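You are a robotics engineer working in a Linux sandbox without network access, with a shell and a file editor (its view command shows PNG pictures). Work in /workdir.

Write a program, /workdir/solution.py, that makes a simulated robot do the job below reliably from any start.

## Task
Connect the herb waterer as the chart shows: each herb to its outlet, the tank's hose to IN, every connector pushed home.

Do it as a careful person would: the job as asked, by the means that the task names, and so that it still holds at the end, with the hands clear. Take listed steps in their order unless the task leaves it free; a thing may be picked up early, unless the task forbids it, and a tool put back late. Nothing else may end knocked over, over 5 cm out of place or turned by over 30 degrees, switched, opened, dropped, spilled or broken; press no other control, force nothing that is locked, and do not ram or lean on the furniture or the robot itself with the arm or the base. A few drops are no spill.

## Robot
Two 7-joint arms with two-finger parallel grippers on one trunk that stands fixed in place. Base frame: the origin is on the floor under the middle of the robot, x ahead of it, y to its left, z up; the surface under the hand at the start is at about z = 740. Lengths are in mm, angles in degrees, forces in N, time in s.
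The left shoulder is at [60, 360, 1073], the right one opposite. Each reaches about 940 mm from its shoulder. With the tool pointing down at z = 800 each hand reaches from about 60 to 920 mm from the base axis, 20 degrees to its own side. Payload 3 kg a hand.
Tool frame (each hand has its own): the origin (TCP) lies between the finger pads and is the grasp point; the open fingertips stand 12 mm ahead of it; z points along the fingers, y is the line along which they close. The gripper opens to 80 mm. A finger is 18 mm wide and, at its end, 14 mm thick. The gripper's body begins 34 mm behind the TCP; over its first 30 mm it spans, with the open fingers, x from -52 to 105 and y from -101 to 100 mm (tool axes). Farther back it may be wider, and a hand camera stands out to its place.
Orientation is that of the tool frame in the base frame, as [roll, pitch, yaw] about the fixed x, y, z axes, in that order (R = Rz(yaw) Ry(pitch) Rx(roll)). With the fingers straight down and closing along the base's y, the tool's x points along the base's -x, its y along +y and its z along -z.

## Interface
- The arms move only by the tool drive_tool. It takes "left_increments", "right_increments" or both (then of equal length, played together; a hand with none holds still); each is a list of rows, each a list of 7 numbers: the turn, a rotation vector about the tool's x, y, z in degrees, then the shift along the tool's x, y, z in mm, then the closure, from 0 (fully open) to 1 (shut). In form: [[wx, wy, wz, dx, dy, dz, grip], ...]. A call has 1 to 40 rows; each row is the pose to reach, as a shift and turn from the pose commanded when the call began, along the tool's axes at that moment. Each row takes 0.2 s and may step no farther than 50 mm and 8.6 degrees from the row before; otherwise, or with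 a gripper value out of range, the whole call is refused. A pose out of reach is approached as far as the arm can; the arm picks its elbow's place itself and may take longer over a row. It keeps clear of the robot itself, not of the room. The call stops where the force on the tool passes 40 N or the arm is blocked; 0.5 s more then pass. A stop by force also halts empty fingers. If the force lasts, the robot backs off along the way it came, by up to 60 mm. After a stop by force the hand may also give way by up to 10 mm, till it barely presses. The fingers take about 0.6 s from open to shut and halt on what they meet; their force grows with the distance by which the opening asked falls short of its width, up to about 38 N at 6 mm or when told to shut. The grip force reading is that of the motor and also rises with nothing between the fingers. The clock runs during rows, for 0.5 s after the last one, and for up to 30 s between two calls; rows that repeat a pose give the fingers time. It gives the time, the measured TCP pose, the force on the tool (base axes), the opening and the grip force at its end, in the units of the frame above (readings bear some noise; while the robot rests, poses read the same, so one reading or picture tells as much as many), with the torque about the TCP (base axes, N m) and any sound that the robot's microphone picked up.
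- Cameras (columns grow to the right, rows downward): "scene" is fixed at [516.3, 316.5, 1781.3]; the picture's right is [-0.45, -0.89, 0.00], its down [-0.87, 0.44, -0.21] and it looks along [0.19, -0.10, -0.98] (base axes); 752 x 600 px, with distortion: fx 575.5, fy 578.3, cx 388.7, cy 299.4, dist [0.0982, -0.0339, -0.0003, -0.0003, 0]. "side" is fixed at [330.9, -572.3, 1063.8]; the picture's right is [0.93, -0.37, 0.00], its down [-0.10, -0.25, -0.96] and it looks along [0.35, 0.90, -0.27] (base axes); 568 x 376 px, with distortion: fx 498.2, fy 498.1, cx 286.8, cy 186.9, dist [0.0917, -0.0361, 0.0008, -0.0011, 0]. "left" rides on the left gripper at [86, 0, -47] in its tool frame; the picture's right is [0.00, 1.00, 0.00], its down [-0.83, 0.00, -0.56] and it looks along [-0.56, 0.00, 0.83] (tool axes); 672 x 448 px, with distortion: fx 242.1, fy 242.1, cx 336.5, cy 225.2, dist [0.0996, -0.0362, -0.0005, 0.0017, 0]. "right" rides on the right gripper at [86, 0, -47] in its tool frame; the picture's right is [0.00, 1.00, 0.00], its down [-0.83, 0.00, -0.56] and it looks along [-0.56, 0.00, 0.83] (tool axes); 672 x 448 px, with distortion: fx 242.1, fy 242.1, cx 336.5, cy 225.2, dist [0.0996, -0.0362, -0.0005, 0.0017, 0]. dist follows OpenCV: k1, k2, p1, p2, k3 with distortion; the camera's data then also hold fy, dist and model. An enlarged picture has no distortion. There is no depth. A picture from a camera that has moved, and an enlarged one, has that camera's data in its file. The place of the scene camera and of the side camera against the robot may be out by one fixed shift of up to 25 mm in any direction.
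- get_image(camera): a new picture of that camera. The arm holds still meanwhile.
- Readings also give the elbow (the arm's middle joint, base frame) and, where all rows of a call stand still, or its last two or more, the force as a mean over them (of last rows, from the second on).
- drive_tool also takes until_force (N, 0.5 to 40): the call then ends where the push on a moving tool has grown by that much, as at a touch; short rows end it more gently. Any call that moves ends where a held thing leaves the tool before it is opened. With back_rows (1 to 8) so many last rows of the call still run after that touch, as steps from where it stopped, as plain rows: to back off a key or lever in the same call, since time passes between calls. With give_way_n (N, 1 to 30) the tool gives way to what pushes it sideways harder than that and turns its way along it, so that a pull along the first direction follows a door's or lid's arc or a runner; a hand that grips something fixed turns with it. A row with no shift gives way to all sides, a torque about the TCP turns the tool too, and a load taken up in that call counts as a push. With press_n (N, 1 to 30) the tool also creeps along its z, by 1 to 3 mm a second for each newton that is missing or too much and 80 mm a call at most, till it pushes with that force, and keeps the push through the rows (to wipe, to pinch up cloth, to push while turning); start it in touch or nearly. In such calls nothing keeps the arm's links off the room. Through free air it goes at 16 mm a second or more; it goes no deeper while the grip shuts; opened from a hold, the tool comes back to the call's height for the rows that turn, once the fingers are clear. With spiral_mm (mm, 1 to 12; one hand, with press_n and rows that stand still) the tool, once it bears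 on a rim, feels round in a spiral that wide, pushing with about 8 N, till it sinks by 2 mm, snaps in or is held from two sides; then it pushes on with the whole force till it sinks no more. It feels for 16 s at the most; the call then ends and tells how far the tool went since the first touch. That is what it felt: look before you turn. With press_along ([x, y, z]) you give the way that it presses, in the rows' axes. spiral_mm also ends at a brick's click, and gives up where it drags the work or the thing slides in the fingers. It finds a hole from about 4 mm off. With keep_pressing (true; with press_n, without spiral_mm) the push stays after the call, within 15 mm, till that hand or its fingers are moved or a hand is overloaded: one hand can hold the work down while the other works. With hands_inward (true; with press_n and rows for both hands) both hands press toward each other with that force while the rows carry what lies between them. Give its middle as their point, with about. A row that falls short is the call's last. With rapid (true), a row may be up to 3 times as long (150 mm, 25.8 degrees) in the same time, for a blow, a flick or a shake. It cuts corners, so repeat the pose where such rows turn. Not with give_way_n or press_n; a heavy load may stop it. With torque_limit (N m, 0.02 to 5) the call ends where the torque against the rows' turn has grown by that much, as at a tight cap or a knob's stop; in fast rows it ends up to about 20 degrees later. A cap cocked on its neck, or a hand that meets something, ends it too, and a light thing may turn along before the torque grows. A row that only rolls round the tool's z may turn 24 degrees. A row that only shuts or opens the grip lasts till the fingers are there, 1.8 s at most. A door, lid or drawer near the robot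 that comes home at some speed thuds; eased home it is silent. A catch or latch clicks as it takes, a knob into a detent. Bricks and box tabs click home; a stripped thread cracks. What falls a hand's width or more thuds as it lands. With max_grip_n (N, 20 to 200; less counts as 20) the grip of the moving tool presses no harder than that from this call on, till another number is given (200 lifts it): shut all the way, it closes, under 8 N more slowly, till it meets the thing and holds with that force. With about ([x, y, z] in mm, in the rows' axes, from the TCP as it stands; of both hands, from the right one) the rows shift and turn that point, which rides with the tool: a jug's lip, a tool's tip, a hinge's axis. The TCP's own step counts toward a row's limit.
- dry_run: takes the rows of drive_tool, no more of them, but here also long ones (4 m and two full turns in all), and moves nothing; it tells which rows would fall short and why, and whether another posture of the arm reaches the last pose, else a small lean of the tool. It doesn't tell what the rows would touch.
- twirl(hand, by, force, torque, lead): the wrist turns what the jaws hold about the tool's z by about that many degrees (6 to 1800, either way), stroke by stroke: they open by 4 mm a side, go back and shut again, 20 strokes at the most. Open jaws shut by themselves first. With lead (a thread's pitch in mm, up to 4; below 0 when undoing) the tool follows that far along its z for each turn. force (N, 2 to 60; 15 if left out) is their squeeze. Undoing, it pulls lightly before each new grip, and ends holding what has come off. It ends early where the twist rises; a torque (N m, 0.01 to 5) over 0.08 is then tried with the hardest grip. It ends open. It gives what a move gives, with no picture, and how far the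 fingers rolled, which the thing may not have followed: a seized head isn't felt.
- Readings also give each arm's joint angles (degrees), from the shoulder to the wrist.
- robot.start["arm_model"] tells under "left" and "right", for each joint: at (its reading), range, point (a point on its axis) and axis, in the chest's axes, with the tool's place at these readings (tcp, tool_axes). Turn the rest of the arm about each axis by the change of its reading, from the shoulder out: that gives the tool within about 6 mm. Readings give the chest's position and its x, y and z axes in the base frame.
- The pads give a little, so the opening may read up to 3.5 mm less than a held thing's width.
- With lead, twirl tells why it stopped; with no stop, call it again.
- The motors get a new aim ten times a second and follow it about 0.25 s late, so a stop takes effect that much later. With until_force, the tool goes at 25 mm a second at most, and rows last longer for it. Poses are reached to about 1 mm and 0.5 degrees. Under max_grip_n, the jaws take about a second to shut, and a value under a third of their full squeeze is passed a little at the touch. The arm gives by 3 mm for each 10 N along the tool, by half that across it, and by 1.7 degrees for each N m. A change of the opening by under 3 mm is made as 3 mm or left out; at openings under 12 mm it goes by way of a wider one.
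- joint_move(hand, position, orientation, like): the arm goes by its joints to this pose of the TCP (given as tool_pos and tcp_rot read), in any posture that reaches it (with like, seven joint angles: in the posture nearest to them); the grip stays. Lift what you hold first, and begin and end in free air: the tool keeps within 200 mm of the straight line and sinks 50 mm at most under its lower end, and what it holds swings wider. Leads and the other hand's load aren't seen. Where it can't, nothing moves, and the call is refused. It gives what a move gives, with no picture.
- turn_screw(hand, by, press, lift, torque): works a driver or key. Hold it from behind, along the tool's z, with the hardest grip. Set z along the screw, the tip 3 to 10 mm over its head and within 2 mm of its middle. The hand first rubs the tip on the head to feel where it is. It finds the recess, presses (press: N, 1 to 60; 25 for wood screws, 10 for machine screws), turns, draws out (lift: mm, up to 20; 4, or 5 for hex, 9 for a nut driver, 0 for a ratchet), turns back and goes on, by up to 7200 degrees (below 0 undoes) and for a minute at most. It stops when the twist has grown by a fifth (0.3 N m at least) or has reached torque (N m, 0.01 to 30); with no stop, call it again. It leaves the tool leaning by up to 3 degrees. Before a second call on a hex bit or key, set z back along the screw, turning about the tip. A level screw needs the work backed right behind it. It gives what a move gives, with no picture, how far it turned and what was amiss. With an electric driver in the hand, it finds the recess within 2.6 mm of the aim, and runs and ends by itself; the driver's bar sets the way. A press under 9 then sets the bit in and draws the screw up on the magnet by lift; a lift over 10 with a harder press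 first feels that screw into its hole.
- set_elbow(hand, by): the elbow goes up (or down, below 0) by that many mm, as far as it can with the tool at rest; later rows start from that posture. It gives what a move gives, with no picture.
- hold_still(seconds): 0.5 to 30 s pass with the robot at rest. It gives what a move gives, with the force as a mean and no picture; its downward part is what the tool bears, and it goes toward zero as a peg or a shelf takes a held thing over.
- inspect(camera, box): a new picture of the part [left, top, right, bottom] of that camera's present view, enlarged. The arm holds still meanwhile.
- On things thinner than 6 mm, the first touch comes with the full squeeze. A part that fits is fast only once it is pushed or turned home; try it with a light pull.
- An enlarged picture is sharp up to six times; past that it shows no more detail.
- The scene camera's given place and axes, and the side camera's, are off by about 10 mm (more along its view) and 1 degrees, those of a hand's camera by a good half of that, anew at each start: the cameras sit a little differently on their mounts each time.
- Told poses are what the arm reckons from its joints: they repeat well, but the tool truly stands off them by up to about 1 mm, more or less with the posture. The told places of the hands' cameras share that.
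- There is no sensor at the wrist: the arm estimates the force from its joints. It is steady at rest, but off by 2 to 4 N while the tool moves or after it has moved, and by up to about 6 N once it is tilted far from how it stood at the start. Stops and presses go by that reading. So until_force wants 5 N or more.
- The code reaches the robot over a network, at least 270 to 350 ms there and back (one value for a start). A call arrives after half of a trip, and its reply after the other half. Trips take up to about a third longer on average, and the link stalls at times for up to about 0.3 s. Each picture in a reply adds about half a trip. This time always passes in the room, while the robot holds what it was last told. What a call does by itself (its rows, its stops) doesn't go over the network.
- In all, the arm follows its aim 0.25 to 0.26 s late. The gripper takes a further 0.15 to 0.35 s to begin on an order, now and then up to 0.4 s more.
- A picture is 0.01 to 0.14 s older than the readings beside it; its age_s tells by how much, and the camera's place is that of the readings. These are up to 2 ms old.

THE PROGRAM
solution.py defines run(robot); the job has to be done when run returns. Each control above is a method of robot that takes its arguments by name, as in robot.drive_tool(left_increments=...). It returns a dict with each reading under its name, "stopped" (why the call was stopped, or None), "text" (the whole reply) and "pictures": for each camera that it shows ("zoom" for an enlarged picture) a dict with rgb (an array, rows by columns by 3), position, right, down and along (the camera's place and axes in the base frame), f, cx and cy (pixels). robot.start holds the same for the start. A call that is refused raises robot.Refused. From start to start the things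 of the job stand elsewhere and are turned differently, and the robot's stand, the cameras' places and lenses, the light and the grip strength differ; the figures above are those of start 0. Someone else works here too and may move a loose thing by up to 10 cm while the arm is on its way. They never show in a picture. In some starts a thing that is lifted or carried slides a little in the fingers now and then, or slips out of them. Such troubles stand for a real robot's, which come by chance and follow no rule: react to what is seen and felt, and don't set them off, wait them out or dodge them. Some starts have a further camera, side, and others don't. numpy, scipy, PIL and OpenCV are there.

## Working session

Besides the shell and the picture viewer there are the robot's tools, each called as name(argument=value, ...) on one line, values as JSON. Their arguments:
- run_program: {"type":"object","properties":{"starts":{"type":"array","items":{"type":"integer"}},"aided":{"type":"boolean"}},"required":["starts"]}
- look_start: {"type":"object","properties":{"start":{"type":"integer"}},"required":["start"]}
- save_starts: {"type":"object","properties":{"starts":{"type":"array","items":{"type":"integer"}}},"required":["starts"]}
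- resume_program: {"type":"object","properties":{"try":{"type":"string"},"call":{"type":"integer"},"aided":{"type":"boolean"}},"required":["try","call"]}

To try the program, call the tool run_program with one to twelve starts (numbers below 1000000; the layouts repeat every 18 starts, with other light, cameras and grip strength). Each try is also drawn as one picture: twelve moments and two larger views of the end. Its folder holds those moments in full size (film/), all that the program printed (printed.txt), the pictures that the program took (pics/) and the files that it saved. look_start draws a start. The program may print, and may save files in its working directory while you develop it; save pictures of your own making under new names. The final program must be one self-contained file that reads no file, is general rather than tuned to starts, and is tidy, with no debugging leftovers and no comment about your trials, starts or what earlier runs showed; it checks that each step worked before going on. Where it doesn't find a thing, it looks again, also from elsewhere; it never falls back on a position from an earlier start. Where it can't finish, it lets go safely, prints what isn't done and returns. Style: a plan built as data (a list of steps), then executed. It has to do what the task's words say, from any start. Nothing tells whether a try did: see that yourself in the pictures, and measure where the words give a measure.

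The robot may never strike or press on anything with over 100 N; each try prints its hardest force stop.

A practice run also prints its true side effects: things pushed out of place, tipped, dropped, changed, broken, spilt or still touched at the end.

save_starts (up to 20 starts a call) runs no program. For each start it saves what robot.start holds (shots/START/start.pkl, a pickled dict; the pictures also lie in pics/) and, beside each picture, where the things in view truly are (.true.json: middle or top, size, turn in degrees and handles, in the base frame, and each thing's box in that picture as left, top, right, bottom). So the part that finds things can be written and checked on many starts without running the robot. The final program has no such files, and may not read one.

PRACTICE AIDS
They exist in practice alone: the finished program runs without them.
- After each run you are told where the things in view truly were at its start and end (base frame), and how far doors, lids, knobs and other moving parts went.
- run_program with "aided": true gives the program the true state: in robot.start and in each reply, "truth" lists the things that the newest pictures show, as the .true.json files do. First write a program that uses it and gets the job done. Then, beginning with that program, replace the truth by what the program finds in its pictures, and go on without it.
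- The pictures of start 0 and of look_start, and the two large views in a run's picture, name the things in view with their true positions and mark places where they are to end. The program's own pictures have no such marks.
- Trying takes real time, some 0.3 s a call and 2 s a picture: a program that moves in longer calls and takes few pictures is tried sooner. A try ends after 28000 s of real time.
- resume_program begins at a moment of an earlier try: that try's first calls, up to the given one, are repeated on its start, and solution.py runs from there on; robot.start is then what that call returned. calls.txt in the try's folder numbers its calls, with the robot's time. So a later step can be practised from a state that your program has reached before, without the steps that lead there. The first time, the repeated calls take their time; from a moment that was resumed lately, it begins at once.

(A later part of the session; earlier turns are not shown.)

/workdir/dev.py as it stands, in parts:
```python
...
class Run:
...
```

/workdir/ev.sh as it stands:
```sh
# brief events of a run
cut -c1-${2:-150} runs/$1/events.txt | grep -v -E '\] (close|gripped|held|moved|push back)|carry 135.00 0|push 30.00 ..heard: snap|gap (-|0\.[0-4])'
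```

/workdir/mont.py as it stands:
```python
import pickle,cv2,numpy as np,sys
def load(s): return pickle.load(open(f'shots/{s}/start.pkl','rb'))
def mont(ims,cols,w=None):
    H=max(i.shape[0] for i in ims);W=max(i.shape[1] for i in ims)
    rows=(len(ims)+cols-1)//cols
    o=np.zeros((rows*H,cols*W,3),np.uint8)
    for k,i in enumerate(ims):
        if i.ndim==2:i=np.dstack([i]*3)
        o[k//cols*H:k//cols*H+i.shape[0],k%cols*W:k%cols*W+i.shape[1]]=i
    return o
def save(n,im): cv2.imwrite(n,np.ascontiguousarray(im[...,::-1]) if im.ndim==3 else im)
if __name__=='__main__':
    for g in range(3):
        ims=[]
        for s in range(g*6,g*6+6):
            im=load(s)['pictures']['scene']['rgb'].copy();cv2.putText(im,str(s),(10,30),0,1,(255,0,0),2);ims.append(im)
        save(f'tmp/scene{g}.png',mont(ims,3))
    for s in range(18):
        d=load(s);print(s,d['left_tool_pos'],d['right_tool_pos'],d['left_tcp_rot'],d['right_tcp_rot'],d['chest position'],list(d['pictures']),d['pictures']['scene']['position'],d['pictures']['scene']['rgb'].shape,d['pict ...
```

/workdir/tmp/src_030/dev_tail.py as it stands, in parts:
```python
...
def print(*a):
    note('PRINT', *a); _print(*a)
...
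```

```bash
cd /workdir; ls runs | tail -20; sh ev.sh 031_start109 200 | head -150
```

```text
026_start113
026_start124
026_start125
027_start111
027_start124
027_start125
028_start124
029_start115
029_start118
029_start121
029_start122
030_start115
031_start108
031_start109
031_start110
031_start112
031_start113
031_start119
031_start123
031_start125
[59 p31 t96] push 33.00 [] [ 0.8 -0.6 -1.6] -0.80 [0.  0.4 0.2] [-0.2  0.2  0.2]
[67 p36 t102] ORDER 163 [((4, 10), 101), ((8,), 68), ((1, 7), 211), ((2, 3), 232), ((0, 5), 177), ((6, 9), 182)]
[67 p36 t102] MOVE pot 5 to outlet 2 10 [ 119.  -343.1    7.5] 266 90 [90, 90, 90, 90, 90] 11 279.00
[67 p36 t102] relay None left 20.50 3.00 0.00 False [ 260.5 -133.3   20.7] [ 215.  -160.     7.5] 253.44
[86 p43 t136] ORDER 193 [((4, 10), 100), ((2, 3), 233), ((0, 5), 176), ((8,), 67), ((1, 7), 197), ((6, 9), 178)]
[86 p43 t136] MOVE pot 5 to outlet 2 10 [ 118.4 -343.     7.5] 266 90 [90, 90, 90, 90, 90] 11 279.00
[115 p54 t188] MOVE pot 5 to outlet 2 4 [ 85.5 161.1   7.5] 78 78 [78, 85, 88, 90, 78] 10 279.00
[115 p54 t188] rake [ 70.8 157.2  19.5] left
[127 p59 t211] MOVE pot 5 to outlet 2 4 [138.7 170.2   7.6] 92 84 [84, 90, 90, 90, 84] 10 279.00
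[155 p70 t261] ORDER 175 [((2, 3), 234), ((0, 5), 189), ((8,), 68), ((1, 7), 200), ((6, 9), 182)]
[155 p70 t261] MOVE pot 3 to outlet 1 2 [215.9 219.1   7.6] 86 90 [90, 90, 90, 90] 9 279.00
[188 p81 t324] MOVE pot 3 to outlet 1 3 [ 244.6 -320.4    7.5] 270 54 [54, 75, 54, 90] 8 279.00
[217 p92 t374] ORDER 168 [((0, 5), 189), ((8,), 68), ((1, 7), 201), ((6, 9), 182)]
[217 p92 t374] MOVE pot 1 to outlet 3 0 [181.  246.3   7.6] 90 90 [90, 90, 90] 7 280.00
[246 p103 t425] MOVE pot 1 to outlet 3 5 [ 211.5 -142.2    7.6] 266 15 [15, 15, 39] 6 280.00
[246 p103 t425] relay 5 left 15.70 9.00 0.00 True [160.8 149.8  14.4] [165.  -90.    7.5] 266.48
[263 p108 t460] MOVE pot 1 to outlet 3 5 [ 213.2 -142.9    7.6] 261 22 [22, 22, 48] 6 279.00
[263 p108 t460] relay 5 left 15.70 9.00 0.00 True [165.8  38.9  14.4] [195.  -90.    7.5] 261.20
[279 p113 t491] MOVE pot 1 to outlet 3 5 [ 208.7 -119.     7.5] 263 3 [3, 3, 10] 6 279.00
[279 p113 t491] relay 5 left 15.70 9.00 0.00 True [168.9 290.4  14.4] [145.  -70.    7.5] 262.93
[296 p118 t528] MOVE pot 1 to outlet 3 5 [198.8 -83.    7.6] 264 19 [19, 19, 36] 6 280.00
[318 p124 t574] gap 0.50 [ 0.1 -0.5  0. ]
[324 p129 t577] ORDER 191 [((8,), 68), ((1, 7), 134), ((6, 9), 200)]
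[324 p129 t577] MOVE the tank's hose t 8 [ 67.2 -57.    7.5] 89 None [56, 56] 5 279.00
[324 p129 t577] rake [ 51.7 -61.   19.5] left
[336 p134 t599] ORDER 190 [((8,), 96), ((1, 7), 134), ((6, 9), 200)]
[336 p134 t599] MOVE the tank's hose t 8 [140.6 -68.4   7.5] 112 None [83, 83] 5 279.00
[355 p139 t641] push 30.00 [] [-0.4  0.2 -1. ] -0.60 [-2.3  0.1 -0.2] [0.  0.2 0. ]
[359 p140 t647] gap 4.82 [-0.2 -0.   0. ]
[362 p140 t654] regrip right [  24.6 -137.8   45.1] [ 0.2 30.9 -0.1] F[-0.1 -0.2  3.3] o14.1
[364 p140 t661] push 33.00 ['heard: snap'] [ 0.9  0.1 -0. ] -0.60 [-4.1  0.   1.1] [ 0.1  0.3 -0.1]
[374 p146 t670] ORDER 188 [((1, 7), 135), ((6, 9), 200)]
[374 p146 t670] MOVE pot 2 to outlet 5 7 [ 228.9 -145.7    7.5] 252 90 [90, 90] 4 280.00
[374 p146 t670] relay 7 left 20.50 -4.00 0.00 False [ 230.1 -149.6   20.5] [ 185.  -150.     7.5] 252.12
[394 p153 t704] ORDER 168 [((6, 9), 200), ((1, 7), 119)]
[394 p153 t704] MOVE pot 4 to outlet 4 9 [ 231.2 -115.1    7.6] 253 90 [90, 90] 4 279.00
[423 p164 t755] MOVE pot 4 to outlet 4 6 [182.6 259.9   7.5] 88 65 [65, 65] 3 279.00
[452 p175 t804] ORDER 90 [((1, 7), 126)]
[452 p175 t804] MOVE pot 2 to outlet 5 7 [ 194.5 -158.9    7.6] 253 90 [90] 2 279.00
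[471 p180 t844] push 30.00 [] [-6.2 -0.4 -3.9] -1.24 [ 1.1 -0.8  0.7] [-0.   0.1  0.2]
[472 p180 t855] spiral [-2.9  0.8 -9.7] clock: 855.3
left_tool_pos: [656.4, 47.1, 782.4]
left_tcp_rot: [179.7, 28.6, 179.2]
left_force: [-0.8, 0.7, -1.0]
left_mean force: [-7.57, -0.01, 0.56]
left_moment: [-0.2, 0.12, 0.36]
left_opening: 14.1
left_finger_force: 36.1
left_joint angles: [67.8, 53.7, -34.6, 108.0, 54.8, 6.9, -4.0]
left_elbow
[473 p180 t860] push 28.00 [] [ -1.4   0.6 -11.4] -3.24 [-0.4 -0.5 -1.8] [-0.1  0.3  0.4]
[477 p181 t866] gap 12.38 [-0.4  1.2  0. ]
[477 p181 t866] PRINT pot 2 to outlet 5 (from the left): the connector has not stayed in its socket
[485 p186 t872] ORDER 160 [((1, 7), 129)]
[485 p186 t872] MOVE pot 2 to outlet 5 7 [  7.6 -93.7   7.5] -2 90 [90] 2 279.00
[485 p186 t872] relay 7 left 15.70 9.00 0.00 True [ 62.3 -90.4  14.4] [ 115.  -140.     7.5] -1.73
[490 p186 t886] PRINT pot 2 to outlet 5 (from the left): the left hand's opening of 0.0 mm shows a bad grip
[499 p191 t894] ORDER 160 [((1, 7), 129)]
[499 p191 t894] MOVE pot 2 to outlet 5 7 [  7.5 -93.8   7.5] -2 90 [90] 2 279.00
[499 p191 t894] relay 7 left 15.70 9.00 0.00 True [ 72.  -88.8  14.4] [ 115.  -140.     7.5] -2.24
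[505 p191 t909] PRINT pot 2 to outlet 5 (from the left): the left hand's opening of 0.0 mm shows a bad grip
[514 p196 t918] ORDER 122 [((1, 7), 52)]
[514 p196 t918] MOVE pot 2 to outlet 5 7 [ 12.7 -93.7   7.5] 192 90 [90] 2 279.00
[514 p196 t918] PRINT pot 2 to outlet 5 (from the left): there is no room to take the connector
[554 p210 t989] ORDER 159 [((1, 7), 129)]
[554 p210 t989] MOVE pot 2 to outlet 5 7 [  7.7 -94.1   7.5] -3 90 [90] 2 279.00
[554 p210 t989] relay 7 left 15.70 9.00 0.00 True [ 62.5 -90.7  14.4] [ 115.  -140.     7.5] -2.81
[560 p210 t1004] PRINT pot 2 to outlet 5 (from the left): the left hand's opening of 0.0 mm shows a bad grip
[569 p215 t1012] ORDER 159 [((1, 7), 130)]
[569 p215 t1012] MOVE pot 2 to outlet 5 7 [  8.1 -94.4   7.5] -2 90 [90] 2 280.00
[569 p215 t1012] relay 7 left 15.70 9.00 0.00 True [ 68.8 -90.7  14.4] [ 115.  -140.     7.5] -1.75
[575 p215 t1027] PRINT pot 2 to outlet 5 (from the left): the left hand's opening of 0.0 mm shows a bad grip
[584 p220 t1036] ORDER 159 [((1, 7), 129)]
[584 p220 t1036] MOVE pot 2 to outlet 5 7 [  7.5 -94.    7.5] -2 90 [90] 2 279.00
[584 p220 t1036] relay 7 left 15.70 9.00 0.00 True [ 78.3 -87.7  14.4] [ 115.  -140.     7.5] -1.61
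[600 p225 t1063] ORDER 310 [((1, 7), 157)]
[600 p225 t1063] MOVE pot 2 to outlet 5 1 [116.9 294.    7.5] 79 90 [90] 2 279.00
[628 p236 t1110] MOVE pot 2 to outlet 5 7 [  78.7 -220.6    7.5] 301 90 [90] 1 280.00
[628 p236 t1110] rake [  91.3 -184.9   15.8] right
[647 p241 t1153] push 33.00 [] [-15.6  -2.    3. ] -0.10 [ 1.  -1.4  0.2] [0.1 0.1 0.2]
[659 p246 t1176] push 33.00 [] [ 0.  -3.8 -1.3] -0.70 [-3.7  1.1  0.6] [-0.2 -0.   0.3]
[667 p251 t1182] MOVE pot 2 to outlet 5 7 [ 124.1 -225.4    7.5] 288 90 [90] 1 280.00
[684 p256 t1217] push 30.00 [] [-3.1 -0.7 -5.4] -1.42 [-0.1  0.2 -1.1] [-0.2 -0.1  0.2]
[688 p257 t1223] gap 11.41 [-1.1 -4.2  0. ]
[688 p257 t1223] PRINT pot 2 to outlet 5 (from the left): the connector has not stayed in its socket
[696 p262 t1229] PRINT pot 2 to outlet 5 (from the left): the tube's other end is not in sight
[720 p269 t1274] gap 0.55 [ 1.8 -0.5  0. ]
[732 p272 t1300] gap 0.90 [0.9 0.8 0. ]
[735 p272 t1306] regrip left [  23.7 -139.7   44.9] [-0.5 31.7 -0.1] F[-1.2  2.1 -0.2] o14.1
[737 p272 t1313] push 33.00 [] [ 0.4 -0.1 -0.5] -0.30 [-4.   3.4 -1.7] [-0.2  0.1  0.2]
[747 p278 t1322] PRINT pot 2 to outlet 5 (from the left): the tube's other end is not in sight
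[755 p283 t1329] PRINT pot 2 to outlet 5 (from the left): the tube's other end is not in sight
[763 p288 t1336] PRINT pot 2 to outlet 5 (from the left): the tube's other end is not in sight
[771 p293 t1344] PRINT pot 2 to outlet 5 (from the left): the tube's other end is not in sight
[795 p300 t1389] gap 0.53 [ 1.2 -1.   0. ]
[807 p303 t1415] PRINT Not done: pot 2 to outlet 5 (from the left)
```

```bash
cd /workdir; cat dev.py ev.sh tj.py sv2.py t4.py t6.py ed.py names.py; cat src/p2_row.py src/p3_chart.py
```

```text
import pickle,glob,re,sys,os,time
from mont import mont,save
_parts=sorted(glob.glob('src/p*.py'))
for _p in _parts: exec(compile(open(_p).read(),_p,'exec'),globals())
np.set_printoptions(precision=1,suppress=True,linewidth=220)
class Run:
    def __init__(s,d):
        s.d=d if '/' in d else 'runs/'+d
        L=pickle.load(open(s.d+'/log.pkl','rb')); s.log=L['log']; s.notes=L['notes']
        s.files=[f for f in sorted(glob.glob(s.d+'/pics/*.png'),key=lambda f:int(os.path.basename(f).split('_')[0])) if not os.path.basename(f).startswith('000_') and re.search('_(left|right|zoom).png',f)]
        if len(s.files)!=len(s.log): s.files=s.files[len(s.files)-len(s.log):]
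    def view(s,i):
        k={a:b for a,b in s.log[i]['view'].items() if a!='n'}
        return View(cv2.imread(s.files[i])[...,::-1].copy(),**k)
    def idx(s,tag): return [i for i,e in enumerate(s.log) if e['tag']==tag]
    def views(s,tag): return [s.view(i) for i in s.idx(tag)]
    def pose(s,i): return Pose(**s.log[i]['pose'])
def draw_survey(S,scale=1.4,extra=None):
    im=cv2.resize(S.rgb,None,fx=scale,fy=scale,interpolation=cv2.INTER_CUBIC)
    P=lambda p:tuple(np.round((S.pixels(p)+.5)*scale-.5).astype(int).tolist())
    for k,c in enumerate(S.connectors):
        cv2.arrowedLine(im,P(c.point(0)),P(c.point(30)),(255,0,255),1,tipLength=.2); cv2.putText(im,str(k),P(c.point(42)),0,.5,(255,255,0),1)
    return im
def note(*a): pass
def draw_fit(c,v,size=70,px=400,extra=()):
    s=v.scale_at(c.position); m=v.project(c.position); k=px/(size*s)
    M=np.array([[-k,0,px/2+k*m[0]],[0,-k,px/2+k*m[1]]])
    im=cv2.warpAffine(v.rgb,M,(px,px),flags=cv2.INTER_CUBIC)
    for cc,col in [(c,(255,0,255))]+[(e,(255,255,0)) for e in extra]:
        for corners,_ in outlines(cc,v):
            cv2.polylines(im,[np.round(16*(corners@M[:,:2].T+M[:,2])).astype(np.int32)],True,col,1,cv2.LINE_AA,4)
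    return im
def groups(r,tag):
    I=r.idx(tag); G=[]
    for i in I:
        if G and G[-1][-1]==i-1 and not (tag=='overlook' and len(G[-1])==5): G[-1].append(i)
        else: G.append([i])
    return G
BOXES=[[0,1,2],[3,4,5,6,7,8],[9,10]]
PAIRS=[(0,5),(1,7),(2,3),(9,6),(10,4)]
def state(r,k):
    """survey k of a run: views,row,plugged"""
    G=groups(r,'overlook')[k]; views=[r.view(i) for i in G]
    e=r.log[min(G[-1]+1,len(r.log)-1)]; e0=r.log[G[0]]
    row=Row(e['sockets'].copy()) if e['tag']!='overlook' else Row(e0['sockets'].copy())
    pl={}
    for s,c in e0['plugged'].items():
        yaw=Row(row.sockets[next(b for b in BOXES if s in b)]).yaw
        pl[s]=Connector(c,row.sockets[s]-FRONT*heading(yaw),yaw)
    return views,row,pl
def open_ends(S,pl):
    return [pl[a] for p in PAIRS for a,b in (p,p[::-1]) if a in pl and b not in pl]+[c for c in S.connectors if c.colour=='green']
# brief events of a run
cut -c1-${2:-150} runs/$1/events.txt | grep -v -E '\] (close|gripped|held|moved|push back)|carry 135.00 0|push 30.00 ..heard: snap|gap (-|0\.[0-4])'
import sys,re
# tj.py run first last : short trace
run=sys.argv[1]; R=[tuple(map(int,a.split('-'))) for a in sys.argv[2:]]
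for l in open(f'runs/{run}/trace.txt'):
    m=re.match(r'(\d+) t(\S+) (\S+) (left|right) (\[.*?\]) (\[.*?\]) F(\[.*?\]) o(\S+) J(\[.*?\]) E(\[.*?\]) (.*)',l)
    if not m: continue
    n=int(m[1])
    if any(a<=n<=b for a,b in R):
        f=lambda s:' '.join(f'{x:4.0f}' for x in eval(s))
        names=[x for x in m[3].split('<') if x not in('play','glide')]
        rest=m[11]; t=''
        if not rest.startswith('None'): t='STOP '+rest[:45]
        if 'out of reach' in rest: t+=' OOR '+re.search(r'\(row.*?degrees',rest)[0][:80] if re.search(r'\(row.*?degrees',rest) else ' OOR'
        if 'heard' in rest: t+=' '+rest[rest.index('heard'):][:20]
        print(n,m[2],'<'.join(names[:2])[:18].ljust(18),m[4][0],f(m[5]),'|',f(m[6]),'|',f(m[7]),'| o',m[8],'| J',f(m[9]),t)
from dev import *
# usage: sv2.py run:k,k,k run:k ...
ims=[]
for a in sys.argv[1:]:
    name,ks=a.split(':'); r=Run(name);row=Row(r.notes['sockets']);G=groups(r,'overlook')
    g=plane_grid(row.point(-30,540,3),-row.left,-row.inward,1080,350,1.9)
    for k in (map(int,ks.split(',')) if ks else range(len(G))):
        im=mosaic([r.view(i) for i in G[k]],plane_grid(row.point(-30,540,3),-row.left,-row.inward,1080,350,.95))[0]
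        im=cv2.resize(im,None,fx=.5,fy=.5,interpolation=cv2.INTER_AREA)
        cv2.putText(im,name[-4:]+':'+str(k),(3,im.shape[0]-6),0,.5,(255,255,0),1);ims.append(im)
save('tmp/a.png',mont(ims,3))
from dev import *
class FakeArm(Arm):
    def __init__(s,name): s.name=name; s.side=SIDE[name]
def worker(row,pl):
    w=Worker.__new__(Worker); w.arms=[FakeArm('left'),FakeArm('right')]; w.active=w.arms[0]; w.row=row; w.boxes=BOXES
    w.tank=np.zeros((0,2)); w.pushed_back=set(); w.plugged=pl; w.tubes=[]; w.unpaired=[]; w.failed_at=[]; w.raked_at=[]
    return w
import dev
dev.note=lambda *a: print('   ',*a)
def decide(r,k,tubes=(),draw=None):
    views,row,pl=state(r,k); w=worker(row,pl); w.tubes=list(tubes)
    plan=make_plan(PAIRS,8)
    t=time.time()
    w.overlook=lambda: views; S=w.survey([s for st in plan if st.colour=='green' and not st.is_plugged(w) for s in st.sockets])
    print(k,'plugged',list(pl),'n',len(S.connectors),'edge',round(S.edge),'sure',[round(t.sureness) for t in w.tubes],'unp',len(w.unpaired),'tank',S.tank.max(axis=0,initial=-999),'t %.1f'%(time.time()-t))
    p=hanging_tube(S,w.unpaired)
    if p is not None: print('   hanging',len(p),row.measure(p[[0,-1]]).ravel())
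    steps=sorted([s for s in plan if not s.is_plugged(w)],key=lambda step: step.colour == "green" and not set(step.sockets) & set(w.plugged))
    t=time.time()
    c=None
    try:
        if steps:
            step,c,sock=next_move(w,S,plan)
            g=w.direct_grip(c,sock,S)
            print('   ->',step.name[:18],sock,row.measure(c.position),round(c.yaw),g and (g.arm.name,g.rise),'t %.1f'%(time.time()-t))
    except Trouble as e: print('   T',e)
    if draw is not None:
        im=draw_survey(S,1.0)
        for j,tb in enumerate(w.tubes):
            cv2.polylines(im,[np.round(S.pixels(tb.points)).astype(np.int32)],False,[(255,0,0),(0,255,255),(255,128,0),(255,255,255),(0,128,255),(0,255,0)][j],1)
        if c: cv2.circle(im,tuple(np.round(S.pixels(c.position)).astype(int).tolist()),25,(255,255,0),2)
        cv2.putText(im,str(k),(5,370),0,.7,(255,255,0),2)
        draw.append(cv2.resize(im,None,fx=.75,fy=.75,interpolation=cv2.INTER_AREA))
    return w,S
if __name__=='__main__':
    r=Run(sys.argv[1]); ims=[]; tubes=[]
    ks=list(map(int,sys.argv[2:])) or range(len(groups(r,'overlook')))
    for k in ks:
        w,S=decide(r,k,tubes,ims); tubes=w.tubes
    save('tmp/a.png',mont(ims,2))
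from t4 import *
import dev
r=Run(sys.argv[1]); tubes=[]
for k in map(int,sys.argv[2:]):
    w,S=decide(r,k,tubes); tubes=w.tubes
    plan=make_plan(PAIRS,8)
    w.relay=lambda *a:None; w.rake=lambda *a:None
    print('   crossed',[tuple(np.round(w.row.measure(c.position)[:2])) for c in S.connectors if S.is_crossed(c)])
    try:
        step,c,sock=next_move(w,S,plan)
        t=time.time()
        if not w.direct_grip(c,sock,S): w.make_ready(c,sock,S)
        print('   t',round(time.time()-t,1))
    except Trouble as e: print('   T',e)
def edit(p, *pairs):
    s=open(p).read()
    for a,b in pairs:
        if isinstance(a,tuple):
            i=s.index(a[0]); j=s.index(a[1],i) if a[1] else len(s); s=s[:i]+b+s[j:]
        else:
            assert s.count(a)==1,(p,a,s.count(a)); s=s.replace(a,b)
    open(p,'w').write(s)
import ast, builtins, sys, symtable, re
src = open(sys.argv[1] if len(sys.argv) > 1 else 'solution.py').read()
top = symtable.symtable(src, 's', 'exec')
defined = {s.get_name() for s in top.get_symbols() if s.is_assigned() or s.is_imported() or s.is_namespace()}
used = set()
def walk(t):
    for s in t.get_symbols():
        if s.is_referenced() and (s.is_global() or t is top):
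            used.add(s.get_name())
            if s.get_name() not in defined and not hasattr(builtins, s.get_name()): print('undefined', s.get_name(), t.get_name())
        if t is not top and t.get_type() == 'function' and s.is_local() and not s.is_referenced() and s.get_name() not in ('_', 'self', '.0') and not any(s.get_name() in [x.get_name() for x in c.get_symbols() if x.is_free()] for c in t.get_children()):
            print('unused local', s.get_name(), t.get_name())
    for c in t.get_children(): walk(c)
walk(top)
print('unused top', sorted(defined - used))
tree = ast.parse(src)
attrs = {n.attr for n in ast.walk(tree) if isinstance(n, ast.Attribute) and isinstance(n.ctx, ast.Load)}
methods = {f.name for c in ast.walk(tree) if isinstance(c, ast.ClassDef) for f in c.body if isinstance(f, ast.FunctionDef)}
print('unused methods', sorted(m for m in methods - attrs if not m.startswith('__')))
stored = {n.attr for n in ast.walk(tree) if isinstance(n, ast.Attribute) and isinstance(n.ctx, ast.Store)}
fields = {f.target.id for c in ast.walk(tree) if isinstance(c, ast.ClassDef) for f in c.body if isinstance(f, ast.AnnAssign)}
own = {n.attr for n in ast.walk(tree) if isinstance(n, ast.Attribute) and isinstance(n.value, ast.Name) and n.value.id in ('self', 'worker', 'arm', 'grip', 'row', 'survey', 'step', 'tube', 'home', 'connector', 'view', 'pose', 'held')}
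print('unknown attrs', sorted(own - methods - stored - fields))
print('unused attrs', sorted((stored | fields) - attrs))
print('longest line', max(len(l) for l in src.split('\n')))


# ----------------------------------------------------------------- sockets

@dataclass
class Row:
    """The sockets, from left to right, and the line of the front. A batten behind the pots and the
    waterer keeps them from standing behind that line, but they may stand out from it."""
    sockets: np.ndarray

    def __post_init__(self):
        behind = min(((self.sockets - a) @ unit(np.cross(a - b, UP)) for a, b in combinations(self.sockets, 2)),
                     key=lambda behind: np.abs(behind).sum() + 10 * np.maximum(behind - 1.5, 0).sum())
        in_line = self.sockets[np.abs(behind) < 2.5]
        along = np.linalg.svd((in_line - in_line.mean(axis=0))[:, :2], full_matrices=False)[2][0]
        self.left = np.append(along, 0.0) * np.sign(along[1])
        self.inward = np.cross(self.left, UP)
        self.middle = in_line.mean(axis=0) + (self.sockets.mean(axis=0) - in_line.mean(axis=0)) @ self.left * self.left
        self.yaw = bearing(self.inward)
        self.table = float(np.median(self.sockets[:, 2])) - SOCKET_HEIGHT

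    def point(self, out, along, height):
        """The point so far out from the front, left of the row's middle and over the table."""
        foot = np.append(self.middle[:2], self.table)
        return foot - out * self.inward + along * self.left + height * UP

    def measure(self, points):
        """The inverse of `point`."""
        return (np.asarray(points) - self.point(0, 0, 0)) @ np.array([-self.inward, self.left, UP]).T

    def front_at(self, along):
        """How far out the front really stands here: the boxes need not be quite in line."""
        outs, alongs, _ = self.measure(self.sockets[::-1]).T
        return np.interp(along, alongs, outs)


def spot_sockets(view, table):
    """Rough places of the dark discs that stand upright at the sockets' height."""
    value = cv2.GaussianBlur(view.rgb.max(axis=2), (0, 0), 0.7)
    surround = cv2.morphologyEx(value, cv2.MORPH_CLOSE, disc_kernel(view.focal[0] / 25))
    contours, _ = cv2.findContours((value < 0.55 * surround).astype(np.uint8), cv2.RETR_LIST, cv2.CHAIN_APPROX_NONE)
    level = (table + SOCKET_HEIGHT) * UP
    found = []
    for contour in contours:
        pixels = contour[:, 0].astype(float)
        if len(pixels) < 16 or view.rays(pixels)[:, 2].max() > -0.2:
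            continue
        middle, (short, long), _ = cv2.fitEllipse(contour)
        if not abs(cv2.contourArea(contour) / max(np.pi * short * long / 4, 1.0) - 1) < 0.08:
            continue
        place = view.on_plane(np.array(middle), level)
        rim = view.on_plane(pixels, place, heading(0.0))
        radii = np.linalg.norm(rim - place, axis=1)
        if 7.5 < radii.mean() < 11.5 and radii.std() < 1.8:
            found.append(place)
    return found


def socket_chain(points):
    """Of these points those along the best-filled line across the robot's front, merged, left to right."""
    merged = []
    for point in points:
        if all(np.linalg.norm(point - other) > 20 for other in merged):
            merged.append(point)
    merged, most, chain = np.array(merged).reshape(-1, 3), 0, np.zeros((0, 3))
    for a, b in product(merged, merged):
        if b[1] - a[1] > max(100.0, 1.5 * abs(b[0] - a[0])):
            aside = np.abs((merged - a) @ np.cross(unit(b - a), UP))
            if np.sum(aside < 6) > most:
                most, chain = np.sum(aside < 6), merged[aside < 110]
    chain = chain[np.argsort(-chain[:, 1])]
    return max(np.split(chain, np.flatnonzero(np.diff(chain[:, 1]) < -220) + 1), key=len)


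def match_box(sockets, free, discs):
    """The places of a box's sockets that bring its free ones onto the discs seen, by the least move."""
    def cost(places):
        misses = np.linalg.norm(places[free, None] - discs, axis=2).min(axis=1, initial=10.0)
        return misses.sum() + 0.15 * np.linalg.norm(places - sockets, axis=1).mean()

    turns = [Rotation.from_euler("z", turn, degrees=True) for turn in np.arange(-20, 20.1, 0.5)]
    return min([sockets, *(turn.apply(sockets - sockets[index]) + disc
                           for index, disc, turn in product(free, discs, turns))], key=cost)


def measure_socket(view, row, guess, search=14.0, least_rim=0.85):
    """The middle of the socket near `guess`, on the plane of the front, or None if it is not in plain sight."""
    if not view.shows(guess, 8.0) or unit(guess - view.position) @ row.inward < 0.4:
        return None
    reach, step = SOCKET_RADIUS + 4.0, 0.5
    half = reach + search
    grid = plane_grid(guess + half * (row.left + UP), -row.left, -UP, 2 * half + step, 2 * half + step, step)
    patch = view.resample(grid).max(axis=2).astype(np.float32)
    offsets = np.arange(-reach, reach + step / 2, step)
    template = (np.hypot(*np.meshgrid(offsets, offsets)) > SOCKET_RADIUS).astype(np.float32)
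    _, match, _, (column, line) = cv2.minMaxLoc(cv2.matchTemplate(patch, template, cv2.TM_CCOEFF_NORMED))
    if match < 0.55:
        return None
    middle = grid[line + len(offsets) // 2, column + len(offsets) // 2]
    value = view.rgb.max(axis=2).astype(np.float32)
    spokes = ring(1.0, 48)
    radii = np.arange(6.5, 13.45, 0.1)
    for _ in range(2):
        points = middle + radii[None, :, None] * (spokes @ [row.left, UP])[:, None]
        profiles = sample(value, view.project(points))
        inner, outer = profiles[:, :12].mean(axis=1), profiles[:, -12:].mean(axis=1)
        rise = np.maximum(outer - inner, 1.0)
        edges = radii[-1] + 0.05 - 0.1 * np.clip((profiles - inner[:, None]) / rise[:, None], 0, 1).sum(axis=1)
        good = (rise > 0.6 * np.percentile(rise, 70)) & view.shows(points[:, -1])
        terms = np.column_stack([np.ones(len(spokes)), spokes])
        for limit in (1.0, 0.6):
            if good.mean() < least_rim:
                return None
            circle = np.linalg.lstsq(terms[good], edges[good], rcond=None)[0]
            good &= np.abs(terms @ circle - edges) < limit
        middle = middle + circle[1:] @ [row.left, UP]
    return middle if good.mean() >= least_rim and abs(circle[0] - SOCKET_RADIUS) < 1.5 else None


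def adjust_bundle(row, views):
    """Fits the sockets' places and the cameras' mounts to the views, a list for each hand. Gives None
    if the views are too few or do not agree."""
    hands = list(views)
    mounts, sockets = np.zeros((len(hands), 6)), row.sockets
    for _ in range(3):
        row, sightings = Row(sockets), []
        for hand, mount in enumerate(mounts):
            for view in views[hands[hand]]:
                mounted = view.remounted(mount)
                found = [(index, measure_socket(mounted, row, socket)) for index, socket in enumerate(sockets)]
                found = [(index, place) for index, place in found if place is not None]
                if found:
                    indices, places = zip(*found)
                    sightings.append((hand, view, list(indices), unit(np.array(places) - mounted.position) @ mounted.axes.T))

        def errors(values, start=sockets, sightings=sightings):
            trial_mounts, trial = values[:mounts.size].reshape(-1, 6), values[mounts.size:].reshape(-1, 3)
            misses = [0.01 * (trial - start).ravel(), (trial_mounts * [0.02, 0.02, 0.02, 0.2, 0.2, 0.2]).ravel()]
            for hand, view, indices, rays in sightings:
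                mounted = view.remounted(trial_mounts[hand])
                misses.append(np.cross((trial[indices] - mounted.position) @ mounted.axes.T, rays).ravel())
            return np.concatenate(misses)

        fit = least_squares(errors, np.concatenate([mounts.ravel(), sockets.ravel()]), loss="soft_l1", f_scale=0.5)
        mounts, sockets = fit.x[:mounts.size].reshape(-1, 6), fit.x[mounts.size:].reshape(-1, 3)
    counts = np.bincount([index for sighting in sightings for index in sighting[2]], minlength=len(sockets))
    fewest_views = min(sum(sighting[0] == hand for sighting in sightings) for hand in range(len(hands)))
    if counts.min() < 2 or fewest_views < 5 or np.sqrt(np.mean(fit.fun ** 2)) > 1.0:
        return None
    return Row(sockets), dict(zip(hands, mounts))


def follow_box(row, box, free, views):
    """The places of a box's sockets, after it may have slid a little, from views of the free ones."""
    sockets = row.sockets[box]
    rays = []
    for view, index in product(views, free):
        place = measure_socket(view, row, row.sockets[index], least_rim=0.65)
        if place is not None:
            rays.append((box.index(index), view.position, unit(place - view.position)))
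    if not rays:
        raise Trouble("the socket is not in sight")
    middle = sockets.mean(axis=0)

    def moved(change):
        return Rotation.from_euler("z", change[3], degrees=True).apply(sockets - middle) + middle + change[:3]

    def misses(change):
        return np.concatenate([np.cross(moved(change)[index] - eye, ray) for index, eye, ray in rays]
                              + [change * [0.05, 0.02, 0.05, 0.1]])

    return moved(least_squares(misses, np.zeros(4), loss="soft_l1", f_scale=0.5).x)


# ------------------------------------------------------------------- chart

def tint(rgb, colour):
    """How green or blue each pixel is: above 0 on a thing of that colour."""
    red, green, blue = np.moveaxis(rgb.astype(np.float32), -1, 0)
    if colour == "green":
        return (green - np.maximum(red, blue)) / (green + 40) - 0.06
    return (blue - np.maximum(red, 0.9 * green)) / (blue + 40) - 0.2


def words_in(strip, focus):
    """The words in a strip that holds one line of print, left to right, each as its middle column and
    its shape. The slice `focus` tells columns where print is sure to be."""
    grey = cv2.GaussianBlur(strip[..., 1].astype(np.float32), (0, 0), 0.8)
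    ink = np.abs(grey - np.median(grey[:, focus]))
    level = 0.5 * np.percentile(ink[len(ink) // 4:-len(ink) // 4, focus], 97)
    _, parts, boxes, _ = cv2.connectedComponentsWithStats((ink > level).astype(np.uint8))
    letters = [part for part, (_, top, _, height, _) in enumerate(boxes)
               if top > 0 and top + height < len(ink) and height > 0.2 * len(ink)]
    if not letters:
        raise Trouble("a line of print is not legible")
    inked = np.isin(parts, letters)
    columns = np.flatnonzero(inked.any(axis=0))
    words = []
    for word in np.split(columns, np.flatnonzero(np.diff(columns) > 0.36 * np.median(boxes[letters, 3])) + 1):
        lines = np.flatnonzero(inked[:, word].any(axis=1))
        shape = np.minimum(ink, 2 * level)[lines[0]:lines[-1] + 1, word[0]:word[-1] + 1]
        shape = cv2.GaussianBlur(cv2.resize(shape, (72, 24), interpolation=cv2.INTER_AREA), (0, 0), 1.3).ravel()
        words.append((word.mean(), unit(shape - shape.mean())))
    return words


def word_near(strip, column):
    words = words_in(strip, slice(max(column - 40, 0), column + 40))
    return min(words, key=lambda word: abs(word[0] - column))[1]


def read_label(views, socket, left):
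    """The shape of the word over a socket whose box's front runs this way."""
    grid = plane_grid(socket + 50 * left + 38 * UP, -left, -UP, 100, 29, 0.4)
    view = max(views, key=lambda view: view.shows(grid[::8, ::8]).mean())
    return word_near(view.resample(grid), grid.shape[1] // 2)


def chart_symbols(rgb):
    """The ends of the chart's tube symbols, two green blocks joined by a black line, top to bottom."""
    _, _, boxes, middles = cv2.connectedComponentsWithStats((tint(rgb, "green") > 0.1).astype(np.uint8))
    blocks = [(middle, width) for (_, _, width, height, area), middle in zip(boxes[1:], middles[1:])
              if area > max(20, 0.7 * width * height)]
    value = rgb.max(axis=2)
    pairs = []
    for left, width in blocks:
        for right, _ in blocks:
            if 3 * width < right[0] - left[0] < 7 * width and abs(right[1] - left[1]) < 0.3 * width:
                across = np.linspace(left, right, 9)[2:-2, None] + np.outer(np.linspace(-0.4, 0.4, 15), [0, width])
                profile = sample(value, across)
                if np.all(profile.min(axis=1) < 0.7 * profile.max(axis=1)):
                    pairs.append([left, right])
    return np.array(sorted(pairs, key=lambda pair: pair[0][1]))


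def chart_words(view):
    """The shapes of the words that the chart joins: (herb, outlet) for each tube, and the hose's inlet."""
    rgb = cv2.rotate(view.rgb, cv2.ROTATE_180)
    symbols = chart_symbols(rgb)
    if 2 * len(symbols) + 1 != SOCKET_COUNT:
        raise Trouble("the chart is not in plain sight")
    pitch, left, right = 72, 340, 512
    ideal = np.array([[(column, pitch * (line + 1.5)) for column in (left, right)] for line in range(len(symbols))])
    warp, _ = cv2.findHomography(symbols.reshape(-1, 2), ideal.reshape(-1, 2))
    sheet = cv2.warpPerspective(rgb, warp, (right + 320, pitch * (len(symbols) + 3)), borderMode=cv2.BORDER_REPLICATE)
    blue = (tint(sheet[:, right - 12:right + 12], "blue") > 0).mean(axis=1) > 0.7
    if not blue.any():
        raise Trouble("the chart's line for the hose is not in plain sight")

    def strip(middle):
        return sheet[max(int(middle) - pitch // 2, 0):int(middle) + pitch // 2]

    tubes = [(word_near(strip(middle)[:, :left - 30], left - 190),
              words_in(strip(middle)[:, right + 30:], slice(20, 180))[-1][1]) for middle in ideal[:, 0, 1]]
    return tubes, word_near(strip(np.median(np.flatnonzero(blue)))[:, right + 30:], 50)


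def read_chart(chart_view, label_views, row):
    """The sockets that the chart joins: (pot, outlet) for each tube, and the hose's inlet."""
    tubes, inlet = chart_words(chart_view)
    words = np.array([word for pair in tubes for word in pair] + [inlet])
    runs = unit(-np.diff(row.sockets, axis=0) * [1, 1, 0])
    likeness = np.array([np.max([words @ read_label(label_views, socket, left) for left in runs[max(k - 1, 0):k + 1]], axis=0)
                         for k, socket in enumerate(row.sockets)]).T
    _, sockets = linear_sum_assignment(likeness, maximize=True)
    if np.sum((sockets != likeness.argmax(axis=1)) | (likeness.max(axis=1) < 0.55)) > 1:
        raise Trouble("the chart's words do not match the labels")
    return [tuple(pair) for pair in sockets[:-1].reshape(-1, 2).tolist()], int(sockets[-1])
```

```bash
cd /workdir; python tj.py 031_start109 452-477 667-688; grep -E '^\[(45[2-9]|46[0-9]|47[0-7]|66[7-9]|67[0-9]|68[0-8]) ' runs/031_start109/events.txt | cut -c1-220; python - <<'E'
from dev import *
r=Run('031_start109')
for i in list(range(176,182))+list(range(252,258)):
    e=r.log[i]; print(i,e['tag'],e['calls'],e['pose']['position'],np.array([e['pose'][k] for k in('yaw','tilt','roll')]),e['sockets'][7])
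    for t in e['truth'] or []:
        if 'connector' in t['name'] and np.linalg.norm(np.array(t['centre'])-e['pose']['position'])<130: print('    ',{k:v for k,v in t.items() if k not in('box',)})
print([ (t['name'],{k:v for k,v in t.items() if k!='box'}) for t in r.log[178]['truth'] if 'water' in t['name']])
E
```

```text
453 811.6 swing<fly          l  488  -14  910 | -180   28   72 |    2    2   -1 | o 22.0 | J    6   17   32  128   34   32 -100 
454 813.2 move<fly           l  488  -14  855 | -180   28   73 |    0    2    1 | o 22.0 | J    7   25   31  128   34   26 -103 
456 815.4 move<take          l  488  -15  801 |  180   28   73 |    2    3   -0 | o 22.0 | J    7   34   31  126   34   19 -106 
458 817.6 move<settle        l  487  -14  780 |  180   28   75 |    0    0   -0 | o 22.0 | J    8   37   31  126   34   15 -106 
459 819.1 settle<take        l  488  -15  780 |  180   28   75 |    0    0    0 | o 22.0 | J    8   37   31  126   34   16 -105 
460 821.1 take<plug          l  488  -14  762 |  180   28   75 |    2   -0    2 | o 22.4 | J    8   40   31  125   34   14 -106 
461 823.0 set_opening<take   l  488  -14  762 | -180   28   75 |    0    1   -1 | o 14.1 | J    8   40   31  124   34   14 -106 
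462 825.1 move<carry         l  487  -14  820 | -180   28   75 |    0   -0   -2 | o 14.1 | J    6   30   32  128   34   20 -102 
463 829.9 move<carry         l  619   14  822 |  180   30  180 |    1   -0   -2 | o 14.1 | J   81   51  -43  114   55    9    2 
465 832.4 move<sight         l  618   78  823 | -180   30 -180 |    2   -0   -0 | o 14.1 | J   72   44  -36  120   60    2  -10 
468 835.9 plug<advance       l  645   46  792 |  180   31  180 |    1    0   -1 | o 14.1 | J   70   52  -35  111   58    4   -6 
469 837.3 move<settle        l  647   46  792 | -180   32 -180 |    0   -0   -0 | o 14.1 | J   71   53  -36  110   58    3   -5 
470 838.8 settle<plug        l  647   46  792 |  180   31 -180 |    0    0   -1 | o 14.1 | J   71   53  -36  110   58    4   -4 
471 843.5 shift<push         l  653   46  788 |  180   30 -180 |    1   -1    1 | o 14.1 | J   70   54  -36  109   57    6   -3 STOP stopped in row 19 (left hand): the force on t
472 855.3 shift<plug         l  656   47  782 |  180   29  179 |   -1    1   -1 | o 14.1 | J   68   54  -35  108   55    7   -4 STOP stopped in row 3 (left hand): it sank and bea
473 859.9 shift<push         l  658   47  781 |  180   28  179 |   -0   -0   -2 | o 14.1 | J   68   54  -35  108   54    8   -3 STOP stopped in row 18 (left hand): the force on t
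474 861.7 set_opening<releas l  658   47  783 |  180   29  179 |    1   -0   -1 | o 22.0 | J   68   54  -35  108   54    7   -4 
475 863.7 release<plug       l  654   47  808 |  180   29  179 |    0    0    0 | o 22.0 | J   70   51  -38  110   53    9   -2 
476 865.8 gap_at<seat        l  623   48  875 | -180   10 -180 |    0    1   -1 | o 22.0 | J   77   42  -50  111   42   38    5 
668 1188.4 swing<fly          l  554  -84  910 |  180   28  107 |   -2    1   -1 | o 0.0 | J   27   26   16  117   29   16  -59 
669 1190.0 move<fly           l  554  -84  856 | -180   28  108 |    0    0    0 | o 22.0 | J   25   33   18  116   30   10  -62 
671 1192.1 move<take          l  554  -84  801 | -180   28  108 |   -0   -1    0 | o 22.0 | J   23   41   22  114   30    4  -66 
673 1194.4 move<settle        l  553  -85  779 | -180   28  110 |   -0    0   -1 | o 22.0 | J   24   44   20  113   31    2  -64 
674 1196.3 take<plug          l  555  -85  762 |  179   28  110 |    4    0    3 | o 22.4 | J   24   47   21  112   30   -1  -65 
675 1198.1 set_opening<take   l  555  -85  763 |  179   28  110 |    2    0    5 | o 14.1 | J   24   46   21  112   30   -0  -65 
676 1200.1 move<carry         l  553  -84  818 |  180   28  110 |    0   -1   -1 | o 14.1 | J   25   38   19  115   30    4  -62 
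677 1204.0 move<carry         l  620   11  825 |  180   28  180 |    1    0   -2 | o 14.1 | J   78   49  -41  114   47   10    8 
679 1206.4 move<sight         l  620   75  825 | -180   28  180 |   -1   -1    0 | o 14.1 | J   70   42  -35  120   51    4   -4 
682 1209.9 plug<advance       l  646   42  793 |  180   25  180 |    0    2   -0 | o 14.1 | J   69   51  -36  110   49   12    1 
683 1211.4 move<settle        l  650   42  793 | -180   24  180 |   -0   -1    1 | o 14.1 | J   68   51  -35  109   50   12    0 
684 1217.0 shift<push         l  658   41  788 | -180   23  179 |   -0    0   -1 | o 14.1 | J   66   52  -35  107   48   14    1 STOP stopped in row 24 (left hand): the force on t
685 1218.9 set_opening<releas l  658   42  788 | -180   23  179 |    0    0   -1 | o 22.0 | J   66   52  -35  107   48   14    1 
686 1220.8 release<plug       l  654   42  813 | -180   23  179 |    1    1   -1 | o 22.0 | J   69   49  -38  109   46   16    2 
687 1222.7 gap_at<seat        l  623   42  874 |  180   10  180 |   -0    2   -2 | o 22.0 | J   75   40  -47  110   38   37    7 
[452 p175 t804] ORDER 90 [((1, 7), 126)]
[452 p175 t804] MOVE pot 2 to outlet 5 7 [ 194.5 -158.9    7.6] 253 90 [90] 2 279.00
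[457 p177 t815] close [ 194.5 -159.4    8.8] 255.19 -2.28 0.79
[461 p177 t823] gripped left [ 192.2 -152.    21.6] [-104.8   28.    -0.3] F[ 0.2  0.6 -1. ] o14.1
[462 p177 t825] carry 135.00 0
[467 p180 t832] held [-0.   0.1  0.1] 0.00 -0.94 0.12 0.81 box [ 0.8 -0.1 -0.3] 0.15
[471 p180 t844] push 30.00 [] [-6.2 -0.4 -3.9] -1.24 [ 1.1 -0.8  0.7] [-0.   0.1  0.2]
[472 p180 t855] spiral [-2.9  0.8 -9.7] clock: 855.3
[473 p180 t860] push 28.00 [] [ -1.4   0.6 -11.4] -3.24 [-0.4 -0.5 -1.8] [-0.1  0.3  0.4]
[477 p181 t866] gap 12.38 [-0.4  1.2  0. ]
[477 p181 t866] PRINT pot 2 to outlet 5 (from the left): the connector has not stayed in its socket
[667 p251 t1182] moved [3, 4, 5, 6, 7, 8] [-2.3  1.   4.3  7.6 10.9 15.1 -2.1 -2.2 -2.4 -2.5 -2.7 -2.9]
[667 p251 t1182] MOVE pot 2 to outlet 5 7 [ 124.1 -225.4    7.5] 288 90 [90] 1 280.00
[672 p253 t1192] close [ 125.  -226.3    8.2] 290.21 -0.02 0.68
[675 p253 t1198] gripped left [ 125.3 -219.3   22.8] [-69.9  28.    0.6] F[2.1 0.3 4.6] o14.1
[676 p253 t1200] carry 135.00 0
[681 p256 t1206] held [0.  0.3 1.5] 1.34 3.38 0.08 0.72 box [-0.1 -0.6 -0.2] -0.02
[684 p256 t1217] push 30.00 [] [-3.1 -0.7 -5.4] -1.42 [-0.1  0.2 -1.1] [-0.2 -0.1  0.2]
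[688 p257 t1223] gap 11.41 [-1.1 -4.2  0. ]
[688 p257 t1223] PRINT pot 2 to outlet 5 (from the left): the connector has not stayed in its socket
176 take 457 [487.8 -14.9 801.2] [-107.    28.4    0. ] [681.   46.5 780.1]
     {'name': 'green connector', 'centre': [486.0, -21.0, 748.0], 'size': [15.0, 15.0, 46.0], 'yaw': -153.0, 'tilt': 88, 'foot_top_z': [739.0, 757.0]}
177 sight 464 [619.3  14.3 822.4] [-0.1 30.4  0. ] [681.   46.5 780.1]
     {'name': 'green connector', 'centre': [668.0, 85.0, 780.0], 'size': [15.0, 15.0, 46.0], 'yaw': 27.0, 'tilt': 91, 'foot_top_z': [772.0, 788.0]}
     {'name': 'green connector', 'centre': [667.0, -85.0, 780.0], 'size': [15.0, 15.0, 46.0], 'yaw': 163.0, 'tilt': 91, 'foot_top_z': [772.0, 788.0]}
     {'name': 'green connector', 'centre': [668.0, 124.0, 780.0], 'size': [15.0, 15.0, 46.0], 'yaw': -122.0, 'tilt': 91, 'foot_top_z': [771.0, 788.0]}
     {'name': 'green connector', 'centre': [628.0, 15.0, 812.0], 'size': [15.0, 15.0, 46.0], 'yaw': -173.0, 'tilt': 104, 'foot_top_z': [799.0, 825.0]}
178 sight 466 [618.4  78.4 823.3] [ 0.3 30.4  0. ] [681.   46.5 780.1]
     {'name': 'green connector', 'centre': [668.0, 85.0, 780.0], 'size': [15.0, 15.0, 46.0], 'yaw': 29.0, 'tilt': 91, 'foot_top_z': [772.0, 788.0]}
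     {'name': 'green connector', 'centre': [668.0, 124.0, 780.0], 'size': [15.0, 15.0, 46.0], 'yaw': -122.0, 'tilt': 91, 'foot_top_z': [771.0, 788.0]}
     {'name': 'green connector', 'centre': [627.0, 79.0, 812.0], 'size': [15.0, 15.0, 46.0], 'yaw': -172.0, 'tilt': 104, 'foot_top_z': [799.0, 825.0]}
     {'name': 'green connector', 'centre': [668.0, 161.0, 780.0], 'size': [15.0, 15.0, 46.0], 'yaw': 15.0, 'tilt': 91, 'foot_top_z': [772.0, 788.0]}
179 sight 467 [618.4  78.4 823.3] [ 0.3 30.4  0. ] [681.8  46.5 779.8]
     {'name': 'green connector', 'centre': [668.0, 85.0, 780.0], 'size': [15.0, 15.0, 46.0], 'yaw': 29.0, 'tilt': 91, 'foot_top_z': [772.0, 788.0]}
     {'name': 'green connector', 'centre': [668.0, 124.0, 780.0], 'size': [15.0, 15.0, 46.0], 'yaw': -122.0, 'tilt': 91, 'foot_top_z': [771.0, 788.0]}
     {'name': 'green connector', 'centre': [627.0, 79.0, 812.0], 'size': [15.0, 15.0, 46.0], 'yaw': -173.0, 'tilt': 104, 'foot_top_z': [799.0, 825.0]}
     {'name': 'green connector', 'centre': [668.0, 161.0, 780.0], 'size': [15.0, 15.0, 46.0], 'yaw': 15.0, 'tilt': 91, 'foot_top_z': [772.0, 788.0]}
180 gap_at 477 [623.   47.5 875.1] [ 0.2 10.2  0. ] [681.8  46.5 779.8]
     {'name': 'green connector', 'centre': [667.0, 86.0, 780.0], 'size': [15.0, 15.0, 46.0], 'yaw': 41.0, 'tilt': 91, 'foot_top_z': [772.0, 788.0]}
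     {'name': 'green connector', 'centre': [667.0, 124.0, 780.0], 'size': [15.0, 15.0, 46.0], 'yaw': -123.0, 'tilt': 91, 'foot_top_z': [771.0, 788.0]}
     {'name': 'green connector', 'centre': [660.0, 48.0, 775.0], 'size': [15.0, 15.0, 46.0], 'yaw': 179.0, 'tilt': 102, 'foot_top_z': [763.0, 787.0]}
181 overlook 481 [ 505.7  127.9 1169.7] [-0.1 -8.  -0.1] [681.8  46.5 779.8]
252 take 672 [554.1 -84.2 801.1] [-72.5  28.3  -0.2] [681.3  42.9 780. ]
     {'name': 'green connector', 'centre': [668.0, -85.0, 780.0], 'size': [15.0, 15.0, 46.0], 'yaw': 149.0, 'tilt': 91, 'foot_top_z': [772.0, 788.0]}
     {'name': 'green connector', 'centre': [556.0, -91.0, 748.0], 'size': [15.0, 15.0, 46.0], 'yaw': -158.0, 'tilt': 90, 'foot_top_z': [740.0, 755.0]}
253 sight 678 [619.9  11.  824.7] [-0.  28.1  0. ] [681.3  42.9 780. ]
     {'name': 'green connector', 'centre': [668.0, 82.0, 780.0], 'size': [15.0, 15.0, 46.0], 'yaw': 29.0, 'tilt': 92, 'foot_top_z': [771.0, 788.0]}
     {'name': 'green connector', 'centre': [667.0, -85.0, 779.0], 'size': [15.0, 15.0, 46.0], 'yaw': 163.0, 'tilt': 92, 'foot_top_z': [771.0, 788.0]}
     {'name': 'green connector', 'centre': [668.0, 120.0, 780.0], 'size': [15.0, 15.0, 46.0], 'yaw': -120.0, 'tilt': 91, 'foot_top_z': [771.0, 788.0]}
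     {'name': 'green connector', 'centre': [628.0, 11.0, 814.0], 'size': [15.0, 15.0, 46.0], 'yaw': 174.0, 'tilt': 109, 'foot_top_z': [799.0, 828.0]}
254 sight 680 [620.5  75.1 824.6] [-0.3 28.1 -0.1] [681.3  42.9 780. ]
     {'name': 'green connector', 'centre': [668.0, 82.0, 780.0], 'size': [15.0, 15.0, 46.0], 'yaw': 29.0, 'tilt': 92, 'foot_top_z': [771.0, 788.0]}
     {'name': 'green connector', 'centre': [668.0, 120.0, 780.0], 'size': [15.0, 15.0, 46.0], 'yaw': -120.0, 'tilt': 91, 'foot_top_z': [771.0, 788.0]}
     {'name': 'green connector', 'centre': [629.0, 76.0, 813.0], 'size': [15.0, 15.0, 46.0], 'yaw': 174.0, 'tilt': 109, 'foot_top_z': [799.0, 828.0]}
     {'name': 'green connector', 'centre': [668.0, 157.0, 780.0], 'size': [15.0, 15.0, 46.0], 'yaw': 17.0, 'tilt': 91, 'foot_top_z': [771.0, 788.0]}
255 sight 681 [620.5  75.1 824.6] [-0.3 28.1 -0.1] [681.2  42.3 779.8]
     {'name': 'green connector', 'centre': [668.0, 82.0, 780.0], 'size': [15.0, 15.0, 46.0], 'yaw': 29.0, 'tilt': 92, 'foot_top_z': [771.0, 788.0]}
     {'name': 'green connector', 'centre': [668.0, 120.0, 780.0], 'size': [15.0, 15.0, 46.0], 'yaw': -120.0, 'tilt': 91, 'foot_top_z': [771.0, 788.0]}
     {'name': 'green connector', 'centre': [629.0, 76.0, 813.0], 'size': [15.0, 15.0, 46.0], 'yaw': 174.0, 'tilt': 109, 'foot_top_z': [798.0, 828.0]}
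     {'name': 'green connector', 'centre': [668.0, 157.0, 780.0], 'size': [15.0, 15.0, 46.0], 'yaw': 17.0, 'tilt': 91, 'foot_top_z': [771.0, 788.0]}
256 gap_at 688 [622.7  42.2 874.2] [-0.2  9.9  0.1] [681.2  42.3 779.8]
     {'name': 'green connector', 'centre': [668.0, 82.0, 780.0], 'size': [15.0, 15.0, 46.0], 'yaw': 30.0, 'tilt': 91, 'foot_top_z': [771.0, 788.0]}
     {'name': 'green connector', 'centre': [659.0, 37.0, 777.0], 'size': [15.0, 15.0, 46.0], 'yaw': 89.0, 'tilt': 85, 'foot_top_z': [766.0, 789.0]}
257 overlook 692 [ 505.9  124.9 1169.9] [-0.3 -7.8  0. ] [681.2  42.3 779.8]
[]
```

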